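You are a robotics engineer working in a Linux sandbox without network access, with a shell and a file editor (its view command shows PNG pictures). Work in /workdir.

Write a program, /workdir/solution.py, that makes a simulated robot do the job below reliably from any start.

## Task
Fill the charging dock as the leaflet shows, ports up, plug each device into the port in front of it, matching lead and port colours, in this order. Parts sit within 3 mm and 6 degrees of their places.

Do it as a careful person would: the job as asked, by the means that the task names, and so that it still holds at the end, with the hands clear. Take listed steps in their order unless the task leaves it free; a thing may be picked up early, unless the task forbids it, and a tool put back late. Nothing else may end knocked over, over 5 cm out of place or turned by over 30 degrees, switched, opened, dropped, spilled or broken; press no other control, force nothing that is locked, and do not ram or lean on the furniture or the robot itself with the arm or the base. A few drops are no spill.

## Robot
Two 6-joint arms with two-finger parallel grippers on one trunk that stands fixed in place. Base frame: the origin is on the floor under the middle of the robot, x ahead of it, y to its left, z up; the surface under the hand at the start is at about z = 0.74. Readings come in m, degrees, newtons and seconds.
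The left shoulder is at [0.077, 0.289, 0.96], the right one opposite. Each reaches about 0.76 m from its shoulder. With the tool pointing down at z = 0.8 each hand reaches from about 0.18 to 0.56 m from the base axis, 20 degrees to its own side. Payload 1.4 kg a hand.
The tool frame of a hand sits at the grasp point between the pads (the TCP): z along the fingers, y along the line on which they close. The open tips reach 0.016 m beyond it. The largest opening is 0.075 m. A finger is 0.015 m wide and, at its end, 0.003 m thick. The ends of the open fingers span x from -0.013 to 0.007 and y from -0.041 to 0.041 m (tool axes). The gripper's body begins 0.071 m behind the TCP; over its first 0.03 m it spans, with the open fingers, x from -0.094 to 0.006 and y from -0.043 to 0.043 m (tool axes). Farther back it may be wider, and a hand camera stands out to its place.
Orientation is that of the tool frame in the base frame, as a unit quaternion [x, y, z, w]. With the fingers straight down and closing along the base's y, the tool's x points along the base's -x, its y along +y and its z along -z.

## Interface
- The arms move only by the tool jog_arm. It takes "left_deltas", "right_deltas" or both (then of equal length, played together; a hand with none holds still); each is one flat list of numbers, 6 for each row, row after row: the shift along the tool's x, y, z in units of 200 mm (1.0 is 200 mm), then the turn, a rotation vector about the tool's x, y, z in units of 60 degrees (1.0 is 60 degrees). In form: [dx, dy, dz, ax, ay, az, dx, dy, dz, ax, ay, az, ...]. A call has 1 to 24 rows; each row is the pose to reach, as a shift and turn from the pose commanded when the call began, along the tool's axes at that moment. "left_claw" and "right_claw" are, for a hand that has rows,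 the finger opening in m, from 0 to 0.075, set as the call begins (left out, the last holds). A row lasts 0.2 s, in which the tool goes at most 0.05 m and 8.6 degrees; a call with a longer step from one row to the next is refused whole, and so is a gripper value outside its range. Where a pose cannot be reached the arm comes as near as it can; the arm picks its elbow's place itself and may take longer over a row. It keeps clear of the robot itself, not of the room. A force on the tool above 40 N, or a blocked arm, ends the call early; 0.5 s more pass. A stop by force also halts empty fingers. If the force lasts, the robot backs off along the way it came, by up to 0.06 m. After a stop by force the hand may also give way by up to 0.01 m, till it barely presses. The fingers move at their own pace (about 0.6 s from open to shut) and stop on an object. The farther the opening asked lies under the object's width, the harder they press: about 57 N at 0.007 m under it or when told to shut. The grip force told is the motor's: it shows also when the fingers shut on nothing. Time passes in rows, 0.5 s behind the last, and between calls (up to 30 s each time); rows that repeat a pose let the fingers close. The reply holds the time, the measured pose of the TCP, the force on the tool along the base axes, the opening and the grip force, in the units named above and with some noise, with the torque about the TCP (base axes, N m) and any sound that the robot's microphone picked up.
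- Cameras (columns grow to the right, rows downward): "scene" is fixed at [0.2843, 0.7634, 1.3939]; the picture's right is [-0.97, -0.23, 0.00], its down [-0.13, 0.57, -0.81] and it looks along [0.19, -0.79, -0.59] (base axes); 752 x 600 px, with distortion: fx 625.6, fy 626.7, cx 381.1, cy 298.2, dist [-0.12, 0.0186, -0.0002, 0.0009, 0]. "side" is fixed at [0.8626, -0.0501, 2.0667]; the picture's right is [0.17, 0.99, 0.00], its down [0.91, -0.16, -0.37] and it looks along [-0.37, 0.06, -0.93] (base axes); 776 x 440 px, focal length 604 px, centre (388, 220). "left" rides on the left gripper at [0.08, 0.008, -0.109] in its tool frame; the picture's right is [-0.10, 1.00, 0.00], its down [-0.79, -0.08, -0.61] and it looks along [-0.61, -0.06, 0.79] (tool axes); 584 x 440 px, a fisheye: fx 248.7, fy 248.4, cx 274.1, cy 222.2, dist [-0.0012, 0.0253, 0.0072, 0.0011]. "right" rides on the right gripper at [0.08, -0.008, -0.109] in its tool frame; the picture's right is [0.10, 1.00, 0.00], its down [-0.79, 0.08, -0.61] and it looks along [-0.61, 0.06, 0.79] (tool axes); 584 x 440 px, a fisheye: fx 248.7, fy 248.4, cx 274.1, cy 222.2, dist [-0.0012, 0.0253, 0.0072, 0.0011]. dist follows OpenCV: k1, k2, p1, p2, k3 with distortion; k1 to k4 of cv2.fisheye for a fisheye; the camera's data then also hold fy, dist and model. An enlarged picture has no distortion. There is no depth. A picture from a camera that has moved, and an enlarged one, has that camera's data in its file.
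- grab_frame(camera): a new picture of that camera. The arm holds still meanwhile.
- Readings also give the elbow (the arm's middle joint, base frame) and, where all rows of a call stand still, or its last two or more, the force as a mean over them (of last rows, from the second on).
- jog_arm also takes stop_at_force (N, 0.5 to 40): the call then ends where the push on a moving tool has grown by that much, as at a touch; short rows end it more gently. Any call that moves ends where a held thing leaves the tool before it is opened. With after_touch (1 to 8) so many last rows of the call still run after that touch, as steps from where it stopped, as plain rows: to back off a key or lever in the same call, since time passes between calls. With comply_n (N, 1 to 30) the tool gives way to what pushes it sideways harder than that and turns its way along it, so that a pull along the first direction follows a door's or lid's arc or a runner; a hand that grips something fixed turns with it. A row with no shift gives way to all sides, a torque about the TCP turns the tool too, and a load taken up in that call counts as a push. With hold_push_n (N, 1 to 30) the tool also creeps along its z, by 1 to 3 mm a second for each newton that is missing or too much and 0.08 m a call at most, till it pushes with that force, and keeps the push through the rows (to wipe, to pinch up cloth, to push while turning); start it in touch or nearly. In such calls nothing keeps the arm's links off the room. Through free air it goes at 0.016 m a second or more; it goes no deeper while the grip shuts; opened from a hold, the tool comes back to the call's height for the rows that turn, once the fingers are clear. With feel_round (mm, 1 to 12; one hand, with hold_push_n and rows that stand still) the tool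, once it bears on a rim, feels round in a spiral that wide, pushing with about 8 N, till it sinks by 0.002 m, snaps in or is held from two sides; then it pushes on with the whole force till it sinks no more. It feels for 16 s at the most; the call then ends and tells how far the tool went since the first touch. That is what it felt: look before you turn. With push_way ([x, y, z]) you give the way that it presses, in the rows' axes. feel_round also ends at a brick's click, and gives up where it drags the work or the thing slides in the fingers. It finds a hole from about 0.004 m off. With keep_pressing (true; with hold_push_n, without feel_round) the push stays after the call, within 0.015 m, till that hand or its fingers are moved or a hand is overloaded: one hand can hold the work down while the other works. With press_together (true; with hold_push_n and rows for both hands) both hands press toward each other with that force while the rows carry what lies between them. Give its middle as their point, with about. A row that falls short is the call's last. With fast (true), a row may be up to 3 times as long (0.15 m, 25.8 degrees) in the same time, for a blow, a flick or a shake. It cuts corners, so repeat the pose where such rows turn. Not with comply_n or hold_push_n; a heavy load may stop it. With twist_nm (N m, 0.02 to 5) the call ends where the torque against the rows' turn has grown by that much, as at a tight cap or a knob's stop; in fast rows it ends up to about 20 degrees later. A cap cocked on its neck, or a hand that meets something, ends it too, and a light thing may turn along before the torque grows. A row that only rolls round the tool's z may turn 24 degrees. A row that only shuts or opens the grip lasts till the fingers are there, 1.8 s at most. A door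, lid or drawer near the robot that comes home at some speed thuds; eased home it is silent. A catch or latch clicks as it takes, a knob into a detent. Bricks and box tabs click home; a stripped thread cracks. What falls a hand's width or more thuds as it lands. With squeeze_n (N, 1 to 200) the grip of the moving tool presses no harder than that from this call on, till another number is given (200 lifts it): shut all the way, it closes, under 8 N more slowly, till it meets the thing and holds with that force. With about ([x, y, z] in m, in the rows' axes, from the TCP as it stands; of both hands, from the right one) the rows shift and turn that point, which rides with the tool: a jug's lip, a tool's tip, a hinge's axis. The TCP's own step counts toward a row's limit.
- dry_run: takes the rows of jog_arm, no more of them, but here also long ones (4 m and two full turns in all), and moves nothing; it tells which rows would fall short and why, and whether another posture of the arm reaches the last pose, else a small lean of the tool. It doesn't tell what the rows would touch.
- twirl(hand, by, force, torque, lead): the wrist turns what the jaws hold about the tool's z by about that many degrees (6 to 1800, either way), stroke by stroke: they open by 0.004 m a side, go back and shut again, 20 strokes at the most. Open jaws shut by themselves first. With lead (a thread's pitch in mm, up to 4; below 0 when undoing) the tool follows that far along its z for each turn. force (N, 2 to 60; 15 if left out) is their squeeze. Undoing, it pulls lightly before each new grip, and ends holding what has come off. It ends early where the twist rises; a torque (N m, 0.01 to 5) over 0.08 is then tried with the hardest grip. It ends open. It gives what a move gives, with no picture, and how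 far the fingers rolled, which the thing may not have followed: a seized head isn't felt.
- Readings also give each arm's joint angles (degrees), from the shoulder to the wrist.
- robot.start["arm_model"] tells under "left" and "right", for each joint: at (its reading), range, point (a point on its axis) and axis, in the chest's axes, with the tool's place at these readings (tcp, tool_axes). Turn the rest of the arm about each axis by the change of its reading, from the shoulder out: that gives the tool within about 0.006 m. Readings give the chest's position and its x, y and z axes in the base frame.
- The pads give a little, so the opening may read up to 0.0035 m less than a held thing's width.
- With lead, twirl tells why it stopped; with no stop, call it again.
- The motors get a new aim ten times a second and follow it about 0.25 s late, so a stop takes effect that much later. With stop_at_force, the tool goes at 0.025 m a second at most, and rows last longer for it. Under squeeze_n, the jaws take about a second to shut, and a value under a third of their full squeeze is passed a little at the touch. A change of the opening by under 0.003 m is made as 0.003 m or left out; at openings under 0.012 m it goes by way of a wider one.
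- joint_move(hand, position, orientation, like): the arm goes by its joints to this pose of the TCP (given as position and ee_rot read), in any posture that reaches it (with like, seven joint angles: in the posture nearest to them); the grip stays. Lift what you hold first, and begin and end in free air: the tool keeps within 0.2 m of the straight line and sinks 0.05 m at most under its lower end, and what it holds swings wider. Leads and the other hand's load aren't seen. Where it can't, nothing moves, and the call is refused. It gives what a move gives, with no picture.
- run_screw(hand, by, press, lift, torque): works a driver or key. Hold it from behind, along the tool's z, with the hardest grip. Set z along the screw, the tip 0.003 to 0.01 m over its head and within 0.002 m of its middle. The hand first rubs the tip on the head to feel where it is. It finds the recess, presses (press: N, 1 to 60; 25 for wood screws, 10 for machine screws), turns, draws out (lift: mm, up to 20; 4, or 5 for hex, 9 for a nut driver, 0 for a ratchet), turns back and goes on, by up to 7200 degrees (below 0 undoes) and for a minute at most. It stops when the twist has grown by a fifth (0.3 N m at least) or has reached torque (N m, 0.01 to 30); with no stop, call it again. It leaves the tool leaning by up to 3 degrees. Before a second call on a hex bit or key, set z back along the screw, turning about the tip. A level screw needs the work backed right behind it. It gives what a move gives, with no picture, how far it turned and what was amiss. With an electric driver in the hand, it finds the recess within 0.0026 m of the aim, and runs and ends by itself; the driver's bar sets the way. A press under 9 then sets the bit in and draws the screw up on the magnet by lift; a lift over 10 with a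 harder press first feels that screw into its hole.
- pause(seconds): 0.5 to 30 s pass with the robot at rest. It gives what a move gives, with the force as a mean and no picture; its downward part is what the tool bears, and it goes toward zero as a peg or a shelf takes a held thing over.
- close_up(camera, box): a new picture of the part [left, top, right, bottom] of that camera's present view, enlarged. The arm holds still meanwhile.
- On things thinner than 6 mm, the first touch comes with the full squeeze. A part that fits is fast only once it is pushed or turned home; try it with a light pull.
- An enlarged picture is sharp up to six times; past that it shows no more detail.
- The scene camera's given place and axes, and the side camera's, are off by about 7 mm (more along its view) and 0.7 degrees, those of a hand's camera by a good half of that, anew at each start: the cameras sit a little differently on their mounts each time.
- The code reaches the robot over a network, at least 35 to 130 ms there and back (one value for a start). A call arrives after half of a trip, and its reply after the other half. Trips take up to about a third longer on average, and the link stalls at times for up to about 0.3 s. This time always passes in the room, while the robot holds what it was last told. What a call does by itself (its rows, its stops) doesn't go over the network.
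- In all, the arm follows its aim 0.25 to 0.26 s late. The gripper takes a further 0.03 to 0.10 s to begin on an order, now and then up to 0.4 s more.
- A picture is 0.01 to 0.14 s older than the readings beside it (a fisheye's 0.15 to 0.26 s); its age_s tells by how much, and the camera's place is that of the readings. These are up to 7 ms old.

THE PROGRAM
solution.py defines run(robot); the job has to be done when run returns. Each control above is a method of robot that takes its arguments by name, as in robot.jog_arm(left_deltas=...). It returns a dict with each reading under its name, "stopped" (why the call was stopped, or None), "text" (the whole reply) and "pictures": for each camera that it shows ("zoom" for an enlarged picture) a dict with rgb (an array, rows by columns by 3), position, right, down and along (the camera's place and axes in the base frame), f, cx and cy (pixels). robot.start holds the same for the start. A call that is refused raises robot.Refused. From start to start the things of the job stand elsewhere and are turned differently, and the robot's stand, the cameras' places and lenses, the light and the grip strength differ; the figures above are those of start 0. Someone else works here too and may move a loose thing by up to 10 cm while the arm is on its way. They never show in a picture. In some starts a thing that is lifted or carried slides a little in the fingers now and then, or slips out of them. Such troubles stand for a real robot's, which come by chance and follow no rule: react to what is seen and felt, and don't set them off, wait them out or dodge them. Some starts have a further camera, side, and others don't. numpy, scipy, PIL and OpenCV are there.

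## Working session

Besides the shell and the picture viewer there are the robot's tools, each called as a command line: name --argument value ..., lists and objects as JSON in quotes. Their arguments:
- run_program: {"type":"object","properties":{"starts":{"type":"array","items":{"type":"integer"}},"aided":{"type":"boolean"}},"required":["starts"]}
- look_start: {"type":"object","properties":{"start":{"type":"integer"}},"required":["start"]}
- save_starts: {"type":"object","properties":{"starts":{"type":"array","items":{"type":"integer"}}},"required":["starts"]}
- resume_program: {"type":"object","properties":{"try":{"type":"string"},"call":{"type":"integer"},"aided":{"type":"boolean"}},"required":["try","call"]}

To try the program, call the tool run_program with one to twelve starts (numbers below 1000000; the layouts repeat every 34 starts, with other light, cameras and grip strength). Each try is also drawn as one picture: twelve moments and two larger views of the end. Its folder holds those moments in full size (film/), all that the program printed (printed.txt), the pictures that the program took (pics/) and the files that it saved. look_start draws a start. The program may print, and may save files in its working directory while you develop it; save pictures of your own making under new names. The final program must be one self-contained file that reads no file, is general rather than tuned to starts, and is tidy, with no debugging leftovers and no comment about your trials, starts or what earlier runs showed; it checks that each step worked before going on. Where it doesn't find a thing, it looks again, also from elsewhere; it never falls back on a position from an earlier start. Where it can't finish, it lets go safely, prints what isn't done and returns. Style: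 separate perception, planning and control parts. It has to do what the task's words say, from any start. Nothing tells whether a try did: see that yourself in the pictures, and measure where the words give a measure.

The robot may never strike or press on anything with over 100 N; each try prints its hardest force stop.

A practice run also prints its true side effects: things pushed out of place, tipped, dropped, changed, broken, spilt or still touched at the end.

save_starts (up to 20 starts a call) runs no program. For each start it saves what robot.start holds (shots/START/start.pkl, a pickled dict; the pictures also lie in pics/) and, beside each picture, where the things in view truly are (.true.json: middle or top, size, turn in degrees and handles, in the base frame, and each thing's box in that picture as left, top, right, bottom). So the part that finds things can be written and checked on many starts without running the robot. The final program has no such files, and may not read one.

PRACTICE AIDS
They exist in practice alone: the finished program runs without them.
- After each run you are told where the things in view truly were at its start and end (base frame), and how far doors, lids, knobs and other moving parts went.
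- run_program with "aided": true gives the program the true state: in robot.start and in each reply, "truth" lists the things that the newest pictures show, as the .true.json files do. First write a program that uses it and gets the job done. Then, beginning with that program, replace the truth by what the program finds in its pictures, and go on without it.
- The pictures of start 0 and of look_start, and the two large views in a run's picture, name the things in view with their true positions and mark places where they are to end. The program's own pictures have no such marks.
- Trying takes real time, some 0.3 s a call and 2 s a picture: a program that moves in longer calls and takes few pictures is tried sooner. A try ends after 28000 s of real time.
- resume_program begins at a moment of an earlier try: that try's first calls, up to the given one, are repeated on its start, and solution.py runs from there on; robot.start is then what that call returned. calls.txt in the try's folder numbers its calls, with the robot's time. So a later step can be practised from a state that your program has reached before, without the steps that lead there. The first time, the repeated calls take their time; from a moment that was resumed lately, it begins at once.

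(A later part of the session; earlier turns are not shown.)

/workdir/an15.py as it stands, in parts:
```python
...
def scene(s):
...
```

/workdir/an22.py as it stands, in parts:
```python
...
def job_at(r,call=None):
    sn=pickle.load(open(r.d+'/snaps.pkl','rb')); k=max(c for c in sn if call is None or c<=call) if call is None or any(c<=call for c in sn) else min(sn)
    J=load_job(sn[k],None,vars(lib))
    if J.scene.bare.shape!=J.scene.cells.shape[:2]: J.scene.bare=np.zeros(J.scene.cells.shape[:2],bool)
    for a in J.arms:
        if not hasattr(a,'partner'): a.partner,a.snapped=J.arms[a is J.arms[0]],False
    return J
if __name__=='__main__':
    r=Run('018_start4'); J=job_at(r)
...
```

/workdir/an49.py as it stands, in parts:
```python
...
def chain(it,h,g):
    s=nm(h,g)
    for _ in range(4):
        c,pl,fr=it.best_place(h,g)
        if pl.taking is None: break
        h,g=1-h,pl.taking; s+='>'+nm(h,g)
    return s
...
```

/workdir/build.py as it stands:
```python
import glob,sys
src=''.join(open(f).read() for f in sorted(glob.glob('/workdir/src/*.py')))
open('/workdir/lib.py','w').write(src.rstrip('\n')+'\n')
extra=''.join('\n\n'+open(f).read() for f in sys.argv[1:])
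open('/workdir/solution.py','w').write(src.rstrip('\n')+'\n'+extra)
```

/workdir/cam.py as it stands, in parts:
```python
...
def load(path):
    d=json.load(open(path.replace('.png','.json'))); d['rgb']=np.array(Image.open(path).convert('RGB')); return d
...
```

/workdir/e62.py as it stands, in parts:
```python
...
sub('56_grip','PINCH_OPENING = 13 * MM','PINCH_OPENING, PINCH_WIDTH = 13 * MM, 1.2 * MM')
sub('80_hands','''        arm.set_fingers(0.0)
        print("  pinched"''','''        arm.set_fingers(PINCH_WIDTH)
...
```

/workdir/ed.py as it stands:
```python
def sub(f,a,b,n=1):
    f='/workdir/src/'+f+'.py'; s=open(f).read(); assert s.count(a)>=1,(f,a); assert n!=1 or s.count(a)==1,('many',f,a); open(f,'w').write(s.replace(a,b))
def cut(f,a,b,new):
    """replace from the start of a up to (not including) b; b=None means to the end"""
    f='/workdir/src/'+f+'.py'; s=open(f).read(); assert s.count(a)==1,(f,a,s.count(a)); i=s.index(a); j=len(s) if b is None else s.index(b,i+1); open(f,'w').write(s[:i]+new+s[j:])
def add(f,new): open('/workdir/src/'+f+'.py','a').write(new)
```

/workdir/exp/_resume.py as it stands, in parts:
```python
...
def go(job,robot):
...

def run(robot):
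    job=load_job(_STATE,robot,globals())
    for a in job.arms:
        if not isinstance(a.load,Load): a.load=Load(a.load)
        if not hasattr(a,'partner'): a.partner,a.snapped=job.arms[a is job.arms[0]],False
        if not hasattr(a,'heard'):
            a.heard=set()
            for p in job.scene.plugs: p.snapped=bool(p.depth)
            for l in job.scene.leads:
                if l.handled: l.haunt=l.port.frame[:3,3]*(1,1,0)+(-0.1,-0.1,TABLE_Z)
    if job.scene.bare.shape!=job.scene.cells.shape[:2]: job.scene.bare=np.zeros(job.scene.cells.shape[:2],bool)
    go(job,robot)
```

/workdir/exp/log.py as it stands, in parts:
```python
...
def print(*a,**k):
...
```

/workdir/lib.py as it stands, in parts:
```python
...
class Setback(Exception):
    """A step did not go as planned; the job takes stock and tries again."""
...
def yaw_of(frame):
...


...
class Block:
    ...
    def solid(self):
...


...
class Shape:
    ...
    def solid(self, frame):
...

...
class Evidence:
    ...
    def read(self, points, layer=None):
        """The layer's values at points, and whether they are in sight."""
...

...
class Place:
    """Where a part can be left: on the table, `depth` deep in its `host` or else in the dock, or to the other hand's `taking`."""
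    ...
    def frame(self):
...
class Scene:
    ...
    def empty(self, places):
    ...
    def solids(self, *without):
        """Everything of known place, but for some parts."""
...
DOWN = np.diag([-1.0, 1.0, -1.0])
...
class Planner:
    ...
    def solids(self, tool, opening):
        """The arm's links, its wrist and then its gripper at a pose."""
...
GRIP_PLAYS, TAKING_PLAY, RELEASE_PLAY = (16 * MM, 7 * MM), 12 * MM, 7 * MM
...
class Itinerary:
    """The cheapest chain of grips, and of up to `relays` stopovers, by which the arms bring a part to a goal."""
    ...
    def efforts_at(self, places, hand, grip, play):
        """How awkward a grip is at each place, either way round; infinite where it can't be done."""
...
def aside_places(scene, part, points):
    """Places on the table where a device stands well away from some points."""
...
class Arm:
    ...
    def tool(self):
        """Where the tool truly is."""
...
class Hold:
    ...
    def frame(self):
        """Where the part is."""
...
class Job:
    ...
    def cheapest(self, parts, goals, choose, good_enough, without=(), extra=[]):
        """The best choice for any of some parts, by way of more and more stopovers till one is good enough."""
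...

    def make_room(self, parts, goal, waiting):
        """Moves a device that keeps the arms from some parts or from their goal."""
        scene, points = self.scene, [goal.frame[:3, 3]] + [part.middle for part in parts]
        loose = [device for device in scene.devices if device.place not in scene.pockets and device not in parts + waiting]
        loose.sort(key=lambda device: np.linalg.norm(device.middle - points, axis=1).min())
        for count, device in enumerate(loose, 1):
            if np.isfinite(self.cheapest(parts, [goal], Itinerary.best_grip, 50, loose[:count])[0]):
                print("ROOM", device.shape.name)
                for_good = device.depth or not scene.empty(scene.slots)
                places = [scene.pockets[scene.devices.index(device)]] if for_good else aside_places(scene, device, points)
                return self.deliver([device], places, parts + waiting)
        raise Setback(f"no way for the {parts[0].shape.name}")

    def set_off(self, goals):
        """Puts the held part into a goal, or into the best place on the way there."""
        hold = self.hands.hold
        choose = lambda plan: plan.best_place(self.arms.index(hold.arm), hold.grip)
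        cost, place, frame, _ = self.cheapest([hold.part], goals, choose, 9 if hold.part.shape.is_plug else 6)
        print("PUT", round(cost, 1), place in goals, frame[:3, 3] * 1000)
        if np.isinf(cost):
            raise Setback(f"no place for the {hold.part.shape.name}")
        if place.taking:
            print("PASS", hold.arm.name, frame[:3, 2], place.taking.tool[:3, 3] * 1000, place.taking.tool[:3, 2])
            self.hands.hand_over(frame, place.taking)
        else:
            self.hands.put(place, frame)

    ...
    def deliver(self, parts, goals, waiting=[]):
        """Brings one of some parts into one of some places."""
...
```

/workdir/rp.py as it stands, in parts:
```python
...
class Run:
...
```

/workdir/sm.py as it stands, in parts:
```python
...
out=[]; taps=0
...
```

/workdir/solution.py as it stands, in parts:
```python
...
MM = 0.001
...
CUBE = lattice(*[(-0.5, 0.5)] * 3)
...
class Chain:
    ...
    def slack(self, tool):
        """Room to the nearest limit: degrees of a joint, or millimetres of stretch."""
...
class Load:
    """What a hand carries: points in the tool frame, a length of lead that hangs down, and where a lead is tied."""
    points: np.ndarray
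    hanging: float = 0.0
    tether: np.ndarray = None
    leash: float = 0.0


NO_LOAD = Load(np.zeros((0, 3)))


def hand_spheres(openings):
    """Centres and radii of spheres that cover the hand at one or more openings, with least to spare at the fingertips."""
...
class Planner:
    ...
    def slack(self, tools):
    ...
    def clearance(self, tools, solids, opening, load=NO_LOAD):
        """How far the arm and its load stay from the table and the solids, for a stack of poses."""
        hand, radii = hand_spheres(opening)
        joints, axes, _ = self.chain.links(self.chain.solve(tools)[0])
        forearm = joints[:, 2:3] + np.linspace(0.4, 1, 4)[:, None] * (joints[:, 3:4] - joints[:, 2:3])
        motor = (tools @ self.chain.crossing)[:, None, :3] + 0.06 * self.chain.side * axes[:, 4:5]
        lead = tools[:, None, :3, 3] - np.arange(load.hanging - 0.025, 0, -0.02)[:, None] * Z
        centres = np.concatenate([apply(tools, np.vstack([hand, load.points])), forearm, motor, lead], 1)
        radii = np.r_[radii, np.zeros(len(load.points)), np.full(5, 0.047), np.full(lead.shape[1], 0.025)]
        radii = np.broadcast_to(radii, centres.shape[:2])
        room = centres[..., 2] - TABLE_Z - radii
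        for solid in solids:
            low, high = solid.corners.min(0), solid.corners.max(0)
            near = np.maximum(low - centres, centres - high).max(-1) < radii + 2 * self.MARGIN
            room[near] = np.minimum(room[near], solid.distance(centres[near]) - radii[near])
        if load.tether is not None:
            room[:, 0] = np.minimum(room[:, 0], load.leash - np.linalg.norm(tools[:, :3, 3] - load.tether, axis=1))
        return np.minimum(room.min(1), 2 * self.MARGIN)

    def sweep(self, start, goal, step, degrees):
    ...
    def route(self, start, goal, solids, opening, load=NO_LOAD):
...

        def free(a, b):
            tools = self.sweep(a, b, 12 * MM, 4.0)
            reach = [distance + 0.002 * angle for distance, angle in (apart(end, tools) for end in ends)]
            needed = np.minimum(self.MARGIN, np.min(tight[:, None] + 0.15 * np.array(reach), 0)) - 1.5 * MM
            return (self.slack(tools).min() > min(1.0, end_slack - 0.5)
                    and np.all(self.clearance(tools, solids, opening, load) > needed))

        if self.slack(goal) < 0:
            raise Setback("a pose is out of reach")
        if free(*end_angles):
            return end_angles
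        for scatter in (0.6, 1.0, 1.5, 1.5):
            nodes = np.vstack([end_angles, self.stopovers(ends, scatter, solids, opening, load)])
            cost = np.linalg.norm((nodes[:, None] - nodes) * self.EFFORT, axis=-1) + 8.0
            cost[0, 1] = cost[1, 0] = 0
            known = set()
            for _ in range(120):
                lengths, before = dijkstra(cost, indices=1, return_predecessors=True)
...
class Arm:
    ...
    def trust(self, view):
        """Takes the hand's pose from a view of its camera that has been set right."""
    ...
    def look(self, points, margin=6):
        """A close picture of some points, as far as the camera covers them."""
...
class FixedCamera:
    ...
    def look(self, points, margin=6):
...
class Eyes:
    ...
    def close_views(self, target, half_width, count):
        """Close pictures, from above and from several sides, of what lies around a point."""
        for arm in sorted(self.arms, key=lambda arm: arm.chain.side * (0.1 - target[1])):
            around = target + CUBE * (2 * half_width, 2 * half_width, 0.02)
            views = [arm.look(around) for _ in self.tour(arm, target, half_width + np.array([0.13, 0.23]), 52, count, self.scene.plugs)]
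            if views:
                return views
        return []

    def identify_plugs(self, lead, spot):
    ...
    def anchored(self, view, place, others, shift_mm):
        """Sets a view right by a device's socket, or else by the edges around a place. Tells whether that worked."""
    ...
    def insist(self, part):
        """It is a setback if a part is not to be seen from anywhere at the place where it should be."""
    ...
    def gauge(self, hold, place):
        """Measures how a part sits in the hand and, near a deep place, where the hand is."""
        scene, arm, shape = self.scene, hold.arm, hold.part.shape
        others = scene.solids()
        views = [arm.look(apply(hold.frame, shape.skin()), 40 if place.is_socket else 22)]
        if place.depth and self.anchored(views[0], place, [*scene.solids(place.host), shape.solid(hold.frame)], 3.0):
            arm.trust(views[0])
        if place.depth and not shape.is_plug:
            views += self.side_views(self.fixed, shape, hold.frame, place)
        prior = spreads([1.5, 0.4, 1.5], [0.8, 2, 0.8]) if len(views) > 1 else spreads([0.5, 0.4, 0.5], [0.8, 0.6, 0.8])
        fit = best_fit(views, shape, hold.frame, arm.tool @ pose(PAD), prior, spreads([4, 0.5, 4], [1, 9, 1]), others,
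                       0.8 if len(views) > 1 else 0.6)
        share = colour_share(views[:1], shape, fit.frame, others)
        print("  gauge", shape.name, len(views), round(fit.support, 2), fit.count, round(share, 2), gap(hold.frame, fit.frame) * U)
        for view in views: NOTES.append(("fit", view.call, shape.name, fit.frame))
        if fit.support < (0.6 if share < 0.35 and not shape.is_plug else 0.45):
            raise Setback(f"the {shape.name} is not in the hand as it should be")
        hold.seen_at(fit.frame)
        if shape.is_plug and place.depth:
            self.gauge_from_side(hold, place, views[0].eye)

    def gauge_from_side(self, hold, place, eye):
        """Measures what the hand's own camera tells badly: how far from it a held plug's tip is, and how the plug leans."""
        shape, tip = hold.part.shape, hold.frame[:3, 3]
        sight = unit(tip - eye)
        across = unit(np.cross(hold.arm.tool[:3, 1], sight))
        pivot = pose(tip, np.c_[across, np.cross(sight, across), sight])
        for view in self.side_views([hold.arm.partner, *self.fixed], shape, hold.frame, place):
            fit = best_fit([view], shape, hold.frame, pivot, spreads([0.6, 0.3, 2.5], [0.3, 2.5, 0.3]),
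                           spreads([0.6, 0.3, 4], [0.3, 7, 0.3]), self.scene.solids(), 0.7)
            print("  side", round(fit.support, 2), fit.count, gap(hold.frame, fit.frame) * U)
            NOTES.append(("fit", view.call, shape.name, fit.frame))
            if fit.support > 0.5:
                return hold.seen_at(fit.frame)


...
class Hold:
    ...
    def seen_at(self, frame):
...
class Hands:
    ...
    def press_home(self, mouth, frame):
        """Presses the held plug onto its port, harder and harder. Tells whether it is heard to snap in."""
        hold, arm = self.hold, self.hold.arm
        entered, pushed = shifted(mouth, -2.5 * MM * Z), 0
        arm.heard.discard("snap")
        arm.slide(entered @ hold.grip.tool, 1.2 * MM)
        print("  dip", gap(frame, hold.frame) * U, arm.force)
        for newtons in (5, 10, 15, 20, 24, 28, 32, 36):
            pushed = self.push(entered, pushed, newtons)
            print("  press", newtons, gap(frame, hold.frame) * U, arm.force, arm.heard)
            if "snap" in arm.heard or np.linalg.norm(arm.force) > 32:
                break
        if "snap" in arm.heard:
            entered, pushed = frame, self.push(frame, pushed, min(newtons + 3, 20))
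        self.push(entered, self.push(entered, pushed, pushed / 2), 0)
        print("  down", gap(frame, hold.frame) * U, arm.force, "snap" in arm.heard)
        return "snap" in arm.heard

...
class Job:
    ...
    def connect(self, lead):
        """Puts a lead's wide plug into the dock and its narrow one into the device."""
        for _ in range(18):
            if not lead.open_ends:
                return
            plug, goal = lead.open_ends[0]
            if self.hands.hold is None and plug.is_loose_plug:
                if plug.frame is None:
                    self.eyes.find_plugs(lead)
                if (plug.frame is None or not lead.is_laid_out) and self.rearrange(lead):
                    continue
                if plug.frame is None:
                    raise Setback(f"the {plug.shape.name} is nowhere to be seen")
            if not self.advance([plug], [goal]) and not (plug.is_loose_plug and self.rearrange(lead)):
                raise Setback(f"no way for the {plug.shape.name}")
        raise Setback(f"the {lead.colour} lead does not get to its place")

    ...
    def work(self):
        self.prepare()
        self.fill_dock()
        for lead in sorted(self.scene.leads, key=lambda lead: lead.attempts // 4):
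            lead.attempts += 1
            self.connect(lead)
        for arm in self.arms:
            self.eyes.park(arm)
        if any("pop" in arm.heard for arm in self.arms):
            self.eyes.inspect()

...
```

View /workdir/pics/a.png

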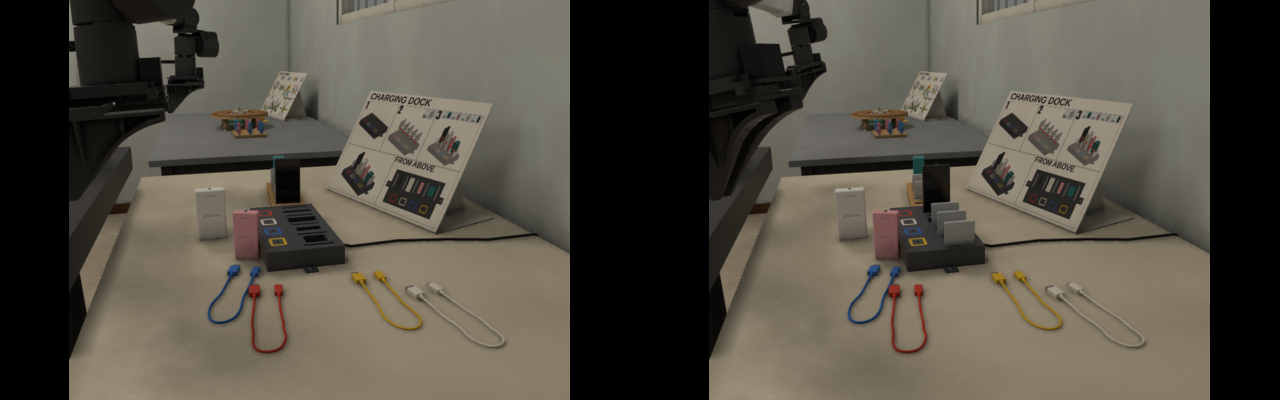

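```bash
cd /workdir && python3 - <<'EOF'
s=open('/workdir/an22.py').read()
s=s.replace("    return J\n","""        if not hasattr(a,'heard'):
            a.heard=set()
            for p in J.scene.plugs: p.snapped=bool(p.depth)
    return J
""")
open('/workdir/an22.py','w').write(s)
EOF
cat > an50.py <<'EOF'
from an22 import *
np.set_printoptions(precision=1,suppress=True,linewidth=200)
r=Run('024_start49'); J=job_at(r,331); S=J.scene
print('dock',S.dock[:3,3]*1000)
for p in S.dividers+S.devices: print(p.shape.name,p.middle*1000,round(yaw_of(p.frame)), [i for i,q in enumerate(S.rack_slots) if q is p.place])
parts=[p for p in S.dividers if p.place not in S.slots]
for wo in ((),S.devices[:1],S.devices):
  for p in parts:
    I=Itinerary(p,[S.slots[1],S.slots[0]],[],0,J.planners,S.solids(p,*wo))
    print(len(wo),p.middle*1000)
    for h,g in I.ways:
        e=[I.efforts_at([Place(p.frame,p.depth)],h,g,pl).min() for pl in GRIP_PLAYS]; e2=I.efforts_at([S.slots[1],S.slots[0]],h,g,RELEASE_PLAY).min(1)
        eu=Rotation.from_matrix(g.tool[:3,:3]@DOWN).as_euler('ZYX',True)
        if (np.isfinite(e).any() or np.isfinite(e2).any()) and -1<eu[0]<100: print('  ',h,eu,np.array(e),e2)
EOF
python3 an50.py
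```

```text
dock [525.2 -91.  776. ]
divider [554.6 142.3 775. ] -5 [1]
divider [552.  -90.7 789.9] 0 []
divider [560.3 214.1 775. ] -5 [3]
divider [ 552.5 -202.9  790.1] 0 []
divider [ 552.3 -146.7  790. ] 0 []
phone [551.8 106.4 807. ] -5 [0]
big battery pack [369.7 -30.6 791.8] 179 []
slim battery pack [ 428.9 -155.1  786. ] -20 []
speaker [573.7 364.5 780.1] 79 []
0 [554.6 142.3 775. ]
   0 [  0. -30.   0.] [inf inf] [inf 0.7]
   0 [  0. -40.   0.] [inf inf] [inf 0.8]
   0 [  0. -53.   0.] [inf inf] [inf 1.1]
   0 [90. 12.  0.] [4.1 4.1] [inf inf]
   0 [90.  0.  0.] [3.4 3.4] [inf inf]
   0 [ 90. -10.   0.] [4.2 4.2] [inf inf]
   0 [ 90. -40.  -0.] [3.5 3.5] [inf 3.7]
   1 [  0. -30.   0.] [inf inf] [0.7 inf]
   1 [  0. -40.   0.] [inf inf] [inf 0.9]
   1 [  0. -53.   0.] [inf inf] [inf 1.1]
   1 [ 90. -40.  -0.] [inf inf] [3.9 inf]
0 [560.3 214.1 775. ]
   0 [  0. -10.   0.] [0.6 0.6] [inf inf]
   0 [  0. -20.   0.] [0.4 0.4] [inf inf]
   0 [  0. -30.   0.] [0.5 0.5] [inf 0.7]
   0 [  0. -40.   0.] [0.7 0.7] [inf 0.8]
   0 [  0. -53.   0.] [1. 1.] [inf 1.1]
   0 [90. 25.  0.] [3.5 3.5] [inf inf]
   0 [90. 12.  0.] [3.1 3.1] [inf inf]
   0 [90.  0.  0.] [2.3 2.3] [inf inf]
   0 [ 90. -10.   0.] [2.2 2.2] [inf inf]
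   0 [ 90. -20.   0.] [2.1 2.1] [inf inf]
   0 [ 90. -30.   0.] [2.4 2.4] [inf inf]
   0 [ 90. -40.  -0.] [inf inf] [inf 3.7]
   1 [  0. -30.   0.] [inf inf] [0.7 inf]
   1 [  0. -40.   0.] [inf inf] [inf 0.9]
   1 [  0. -53.   0.] [inf inf] [inf 1.1]
   1 [ 90. -40.  -0.] [inf inf] [3.9 inf]
1 [554.6 142.3 775. ]
   0 [  0. -10.   0.] [1.5 1.5] [inf inf]
   0 [  0. -20.   0.] [0.4 0.4] [inf inf]
   0 [  0. -30.   0.] [0.5 0.5] [inf 0.7]
   0 [  0. -40.   0.] [0.7 0.7] [inf 0.8]
   0 [  0. -53.   0.] [1. 1.] [inf 1.1]
   0 [90. 45.  0.] [inf inf] [inf 4.5]
   0 [90. 25.  0.] [inf inf] [inf 4.5]
   0 [90. 12.  0.] [3.1 3.1] [inf inf]
   0 [90.  0.  0.] [2.4 2.4] [inf inf]
   0 [ 90. -10.   0.] [3. 3.] [inf inf]
   0 [ 90. -20.   0.] [2.2 2.2] [inf inf]
   0 [ 90. -30.   0.] [2.2 2.2] [inf inf]
   0 [ 90. -40.  -0.] [3.4 3.4] [inf 2.5]
   0 [ 90. -53.   0.] [inf inf] [2.6 2.7]
   1 [  0. -30.   0.] [inf inf] [0.7 inf]
   1 [  0. -40.   0.] [inf inf] [inf 0.9]
   1 [  0. -53.   0.] [inf inf] [inf 1.1]
   1 [ 90. -40.  -0.] [inf inf] [3.9 inf]
1 [560.3 214.1 775. ]
   0 [  0. -10.   0.] [0.6 0.6] [inf inf]
   0 [  0. -20.   0.] [0.4 0.4] [inf inf]
   0 [  0. -30.   0.] [0.5 0.5] [inf 0.7]
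   0 [  0. -40.   0.] [0.7 0.7] [inf 0.8]
   0 [  0. -53.   0.] [1. 1.] [inf 1.1]
   0 [90. 25.  0.] [3.5 3.5] [inf 4.5]
   0 [90. 12.  0.] [3.1 3.1] [inf inf]
   0 [90.  0.  0.] [2.3 2.3] [inf inf]
   0 [ 90. -10.   0.] [2.2 2.2] [inf inf]
   0 [ 90. -20.   0.] [2.1 2.1] [inf inf]
   0 [ 90. -30.   0.] [2.4 2.4] [inf inf]
   0 [ 90. -40.  -0.] [inf inf] [inf 2.5]
   0 [ 90. -53.   0.] [inf inf] [inf 3.6]
   1 [  0. -30.   0.] [inf inf] [0.7 inf]
   1 [  0. -40.   0.] [inf inf] [inf 0.9]
   1 [  0. -53.   0.] [inf inf] [inf 1.1]
   1 [ 90. -40.  -0.] [inf inf] [3.9 inf]
4 [554.6 142.3 775. ]
   0 [  0. -10.   0.] [1.5 1.5] [inf inf]
   0 [  0. -20.   0.] [0.4 0.4] [inf inf]
   0 [  0. -30.   0.] [0.5 0.5] [inf 0.7]
   0 [  0. -40.   0.] [0.7 0.7] [0.8 0.7]
   0 [  0. -53.   0.] [1. 1.] [1. 1.]
   0 [90. 45.  0.] [inf inf] [inf 4.5]
   0 [90. 25.  0.] [inf inf] [inf 4.5]
   0 [90. 12.  0.] [3.1 3.1] [inf inf]
   0 [90.  0.  0.] [2.4 2.4] [inf inf]
   0 [ 90. -10.   0.] [3. 3.] [inf inf]
   0 [ 90. -20.   0.] [2.2 2.2] [inf inf]
   0 [ 90. -30.   0.] [2.2 2.2] [inf inf]
   0 [ 90. -40.  -0.] [3.4 3.4] [inf 2.5]
   0 [ 90. -53.   0.] [3.7 3.7] [2.6 2.7]
   1 [  0. -30.   0.] [inf inf] [0.6 inf]
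   1 [  0. -40.   0.] [inf inf] [0.7 0.8]
   1 [  0. -53.   0.] [inf inf] [1. 1.]
   1 [ 90. -40.  -0.] [inf inf] [3.9 inf]
4 [560.3 214.1 775. ]
   0 [  0. -10.   0.] [0.6 0.6] [inf inf]
   0 [  0. -20.   0.] [0.4 0.4] [inf inf]
   0 [  0. -30.   0.] [0.5 0.5] [inf 0.7]
   0 [  0. -40.   0.] [0.7 0.7] [0.8 0.7]
   0 [  0. -53.   0.] [1. 1.] [1. 1.]
   0 [90. 25.  0.] [3.3 3.3] [inf 4.5]
   0 [90. 12.  0.] [3.1 3.1] [inf inf]
   0 [90.  0.  0.] [2.3 2.3] [inf inf]
   0 [ 90. -10.   0.] [2.2 2.2] [inf inf]
   0 [ 90. -20.   0.] [2.1 2.1] [inf inf]
   0 [ 90. -30.   0.] [2.3 2.3] [inf inf]
   0 [ 90. -40.  -0.] [2.6 2.6] [inf 2.5]
   0 [ 90. -53.   0.] [inf inf] [inf 3.6]
   1 [  0. -30.   0.] [inf inf] [0.6 inf]
   1 [  0. -40.   0.] [inf inf] [0.7 0.8]
   1 [  0. -53.   0.] [inf inf] [1. 1.]
   1 [ 90. -40.  -0.] [inf inf] [3.9 inf]
```

```bash
cd /workdir && cat > e1.py <<'EOF'
from ed import *
cut('90_job','    def make_room(','    def set_off(','''    def make_room(self, parts, goal, waiting):
        """Moves a device that keeps the arms from some parts or from their goal: aside, or else into its pocket."""
        scene, points = self.scene, [goal.frame[:3, 3]] + [part.middle for part in parts]
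        loose = [device for device in scene.devices if device.place not in scene.pockets and device not in parts + waiting]
        loose.sort(key=lambda device: np.linalg.norm(device.middle - points, axis=1).min())
        pockets = {device: pocket for device, pocket in zip(scene.devices, scene.pockets) if device.depth or not scene.empty(scene.slots)}
        groups = [group for count in range(len(loose)) for group in itertools.combinations(loose, count + 1)]
        for group in sorted(groups, key=lambda group: any(device.depth for device in group)):
            moved = [device.shape.solid(pockets[device].frame) for device in group if device in pockets]
            for extra in (moved, [])[:1 + bool(moved)]:
                if np.isfinite(self.cheapest(parts, [goal], Itinerary.best_grip, 50, group, extra)[0]):
                    device = group[0]
                    print("ROOM", device.shape.name, len(group))
                    for_good = device.depth or (extra and device in pockets)
                    return self.deliver([device], [pockets[device]] if for_good else aside_places(scene, device, points), parts + waiting)
        raise Setback(f"no way for the {parts[0].shape.name}")

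''')
EOF
python3 e1.py; python3 build.py exp/log.py; cat > an50.py <<'EOF'
from an22 import *
r=Run('024_start49'); J=job_at(r,331); S=J.scene
J.deliver=lambda parts,goals,waiting: print(parts[0].shape.name,len(goals),goals[0].frame[:3,3])
t=time.time(); J.make_room([p for p in S.dividers if p.place not in S.slots],S.slots[1],[]); print(time.time()-t)
EOF
python3 an50.py; cat sl.py
```

```text
ROOM big battery pack 1
big battery pack 120 [0.31 0.35 0.74]
4.230007648468018
import sys,re,glob
# one line a try: the story of the leads
for d in sorted(sum((glob.glob('runs/'+a) for a in sys.argv[1:]),[])):
    out=[]; on=False
    for ln in open(d+'/out.txt'):
        m=re.match(r'\[(\d+)\]\s+(\S+)(.*)',ln)
        if not m:
            if 'Error' in ln: out.append('!'+ln.strip()[:60])
            continue
        c,w,rest=int(m[1]),m[2],re.sub(r'\s+',' ',m[3])
        if w=='spot' and not on: on=True; out.append(f'|{c}|')
        if w=='SETBACK': out.append(f'<{c}{rest[:44].replace(" the "," ")}>')
        if not on: continue
        if w=='PICK':
            t=rest.replace('[',' ').replace(']',' ').split()
            out.append(f'{c}:{t[0][0].upper()}{t[1][0]}{t[4][0].upper()}{float(t[6]):.0f}' if 'plug' in rest else f'{c}:{t[0]}')
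        elif w=='PUT' and 'True' not in rest: out.append('rel')
        elif w in('TUG','RAKE','NOTUG','GONE','ASIDE'): out.append(w.lower())
        elif w=='down' and ('True' in rest or 'False' in rest): out.append('OK' if 'True' in rest else 'x')
        elif w in('Not','The'): out.append('END '+w+rest[:70])
        elif w=='real': out.append(f'({c} calls{rest})')
    print(d[-7:],' '.join(out))
```

```bash
cd /workdir && python3 - <<'EOF'
s=open('/workdir/sl.py').read()
s=s.replace("elif w=='PUT' and 'True' not in rest: out.append('rel')","elif w=='PASS': out.append('pass')")
open('/workdir/sl.py','w').write(s)
EOF
python3 sm.py 024_start39 732 754 all | cut -c1-150; echo; python3 sm.py 024_start58 513 552 all | cut -c1-150; echo;  python3 sm.py 024_start62 714 790 all | grep -v home | cut -c1-130 | head -50
```

```text
[732] ASIDE narrow red plug inf [ 234.65 -268. 743.75]
[749] spot white [ 683.75 -446.25 744. ]
[753] plug wide white plug 1.35 [ 685.48 -428.67 748.1 ] [-0.11 -0.99 0. ] 0.87
[753] plug narrow white plug 1.3 [ 723.68 -433.69 746.47] [-0.1 -1. 0. ] 0.87
[753] HANDY white inf 0
[753] SETBACK the white lead is out of sight
  File "solution.py", line 1766, in slide
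  File "solution.py", line 1752, in play
  File "solution.py", line 2754, in call


[523] spot white [710. 142.5 762.75]
[523] spot white [683.75 270. 755.25]
[527] spot white [743.75 138.75 807.75]
[527] spot white [717.5 108.75 762.75]
[547] spot white [ 691.25 -150. 744. ]
[551] plug wide white plug 1.27 [ 688.82 -130.82 748.1 ] [ 0.12 -0.99 0. ] 0.87
[551] plug narrow white plug 1.18 [ 735.76 -165.12 746.47] [-0.22 0.98 0. ] -0.87
[551] HANDY white inf 0
[551] SETBACK the white lead is out of sight
  File "solution.py", line 1766, in slide
  File "solution.py", line 1752, in play
  File "solution.py", line 2754, in call


[714] plug narrow red plug 1.5 [353.07 -4.6 746.45] [ 0.26 -0.97 0. ] -0.0
[714] HANDY red 11.2 1
[714] PICK narrow red plug 11.2 right [-74.87 29. -0. ] 0.016
[717] measure narrow red plug 0.64 94 1.0 [-0.66 0.78 -0.91 0.01 1.71 1.17]
[722] gripped 7.2 7.5 [-2.3 -0.8 2.8]
[723] PUT 1.3 True [561.19 -20.37 871.5 ]
[725] WATCH 280 228 [-0.82 0.2 0.53] 0.04
[728] socket 0.25 4 [ 4.7 -4.65]
[728] anchor 0.4 30 [ 3.85 -1.2 -1.1 -0.01 -0.18 0.03]
[728] gauge narrow red plug 1 0.68 68 0.31 [-0.17 -0.09 -1.3 -0.06 0.25 0.27]
[729] socket 0.08 4 [-1.82 1.99]
[729] anchor 0.27 13 [-1.33 0.11 -2.27 -0. 0.01 -0.01]
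[729] align [ 0.3 0.43 9.13 0.19 -0.03 0.11]
[734] socket 0.21 4 [-5.89 4.72]
[734] anchor 0.43 33 [-1.29 0.74 0.29 -0. 0.14 -0.01]
[734] gauge narrow red plug 1 0.75 76 0.43 [ 0.04 -0.08 0.07 -0.23 0.4 0.14]
[735] socket 0.34 4 [1.29 4.32]
[735] anchor 0.23 11 [ 0.78 0.86 0.91 -0. 0. 0.01]
[740] dip [-0.63 -0.77 5.4 0.07 -0.04 -0.15] [-4.7 -1.4 0. ]
[741] press 5 [ 3.57 6.99 -11.79 2.8 -2.16 -1.05] [-5. -0.3 -1.2] False
[742] press 10 [ 9.04 15.77 -27.32 5.81 -4.13 -2.04] [-6.4 -0.8 -0.5] False
[743] press 15 [ 15.11 23.68 -41.29 8.46 -6.22 -2.59] [8.3 1.7 1.6] False
[744] press 20 [ 15.67 23.48 -45.07 8.42 -6.32 -2.44] [-3.6 -0.9 7.6] False
[745] press 24 [ 16.79 23.63 -47.75 8.53 -6.57 -2.39] [-4. -0.2 12.7] False
[746] press 27 [ 17.38 23.05 -49.7 8.31 -6.69 -1.94] [-0.4 0.8 18.3] False
[747] press 30 [ 19.07 22.93 -53.11 8.68 -6.91 -2. ] [-1.4 2.1 21.2] False
[748] press 33 [ 19.81 22.74 -55.37 8.68 -7.19 -1.84] [-2.2 1.3 25.3] False
[749] press 36 [ 21. 23.87 -60.42 9.34 -7.11 -1.88] [ 2. 4.4 27.2] False
[750] press 39 [ 21.59 24.02 -62.19 9.41 -7.24 -1.61] [-6.4 1.5 31.1] False
[751] down [ 0.37 0.23 3.38 0.29 -0.26 -0.2 ] [-1.3 -0.6 -1.8] False
[753] socket 0.26 4 [ 0.15 -6.3 ]
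[753] anchor 0.48 36 [-0.34 -5.64 1.73 -0.02 -0.25 0.05]
[753] gauge narrow red plug 1 0.7 71 0.43 [-0.04 0. -0.03 -0.05 0.22 0.12]
[754] socket 0.1 4 [-3.55 -3.09]
[754] anchor 0.2 10 [-0.37 0.12 -0.65 0. 0.01 0. ]
[754] align [-0.47 0.3 11.02 0.18 0.01 -0.08]
[759] socket 0.27 4 [-4.43 6.07]
[759] anchor 0.41 31 [-0.23 -9.82 -2.83 -0.06 -0.19 0.06]
[759] gauge narrow red plug 1 0.75 77 0.51 [-0.01 -0.03 0.03 -0.14 0.24 0.06]
[760] socket 0.36 4 [0.13 3.58]
[760] anchor 0.31 15 [ 0.8 1.87 0.49 -0.01 0. 0. ]
[765] dip [ 1.61 0.29 3.47 0.28 0.02 -0.01] [3. 0.6 0.7]
[766] press 5 [ 5.6 6.86 -11.96 2.61 -2.14 -0.98] [-4.4 -1.3 -0.2] False
[767] press 10 [ 12.51 15.49 -29.58 5.51 -4.22 -1.99] [4. 0.7 0.9] False
[768] press 15 [ 16.44 23.53 -42.12 8.23 -5.83 -2.82] [-3. -0.4 1.9] False
[769] press 20 [ 17.18 22.56 -45.83 8.05 -6.27 -2.28] [-7.7 -1.4 8.1] False
[770] press 24 [ 18.01 22.81 -48.53 8.12 -6.34 -2.24] [-3.3 0.4 14.2] False
[771] press 27 [ 18.84 22.43 -50.19 8.16 -6.57 -2.01] [-3.7 0.1 18. ] False
[772] press 30 [ 20.69 22.37 -53.61 8.41 -6.68 -2.04] [ 2.4 2.2 22. ] False
```

```bash
cd /workdir && cat > e1.py <<'EOF'
from ed import *
sub('72_eyes','''        for arm in sorted(self.arms, key=lambda arm: arm.chain.side * (0.1 - target[1])):
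            around = target + CUBE * (2 * half_width, 2 * half_width, 0.02)
            views = [arm.look(around) for _ in self.tour(arm, target, half_width + np.array([0.13, 0.23]), 52, count, self.scene.plugs)]
            if views:
                return views
        return []
''','''        around, views = target + CUBE * (2 * half_width, 2 * half_width, 0.02), []
        arms = sorted(self.arms, key=lambda arm: arm.chain.side * (0.1 - target[1]))
        for (farthest, elevation), arm in itertools.product(((0.23, 52), (0.33, 36)), arms):
            if len(views) < 2:
                tour = self.tour(arm, target, half_width + np.array([0.13, farthest]), elevation, count - len(views), self.scene.plugs)
                views += [arm.look(around) for _ in tour]
        return views
''')
sub('72_eyes','''        if place.depth and self.anchored(views[0], place, [*scene.solids(place.host), shape.solid(hold.frame)], 3.0):
            arm.trust(views[0])
''','''        anchored = place.depth and self.anchored(views[0], place, [*scene.solids(place.host), shape.solid(hold.frame)], 3.0)
        if anchored:
            arm.trust(views[0])
''')
sub('72_eyes','''        if shape.is_plug and place.depth:
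            self.gauge_from_side(hold, place, views[0].eye)
''','''        if shape.is_plug and place.depth and not self.gauge_from_side(hold, place, views[0].eye) and not anchored:
            raise Setback(f"the port for the {shape.name} is not to be seen")
''')
sub('72_eyes','''        """Measures what the hand's own camera tells badly: how far from it a held plug's tip is, and how the plug leans."""''',
'''        """Measures what the hand's own camera tells badly: how far off a held plug's tip is, and its lean. Tells whether it did."""''')
sub('72_eyes','''                return hold.seen_at(fit.frame)
''','''                hold.seen_at(fit.frame)
                return True
        return False
''')
sub('80_hands','''            if "snap" in arm.heard or np.linalg.norm(arm.force) > 32:
''','''            missed = (hold.frame - frame)[2, 3] < -(6 + 0.5 * newtons) * MM
            if "snap" in arm.heard or missed or np.linalg.norm(arm.force) > 32:
''')
sub('54_plan','''        if self.slack(goal) < 0:
            raise Setback("a pose is out of reach")
''','''        if self.slack(goal) < 0 or load.spare(goal) < -0.02:
            raise Setback("a pose is out of reach")
''')
sub('54_plan','''        if load.tether is not None:
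            room[:, 0] = np.minimum(room[:, 0], load.leash - np.linalg.norm(tools[:, :3, 3] - load.tether, axis=1))
        return np.minimum(room.min(1), 2 * self.MARGIN)
''','''        return np.minimum(np.minimum(room.min(1), load.spare(tools)), 2 * self.MARGIN)
''')
sub('54_plan','''    leash: float = 0.0

''','''    leash: float = 0.0

    def spare(self, tools):
        """How much farther from its tether the hand could go."""
        return np.inf if self.tether is None else self.leash - np.linalg.norm(tools[..., :3, 3] - self.tether, axis=-1)

''')
sub('90_job','''        for _ in range(18):
''','''        if lead.open_ends and lead.attempts and self.hands.hold is None:
            self.eyes.insist(lead.socket.host)
        lead.attempts += bool(lead.open_ends)
        for _ in range(18):
''')
sub('90_job','''            lead.attempts += 1
''','')
EOF
python3 e1.py; python3 build.py exp/log.py; python3 -c "import solution"; python3 -m pyflakes solution.py 2>/dev/null | head
```

```text
(no output)
```

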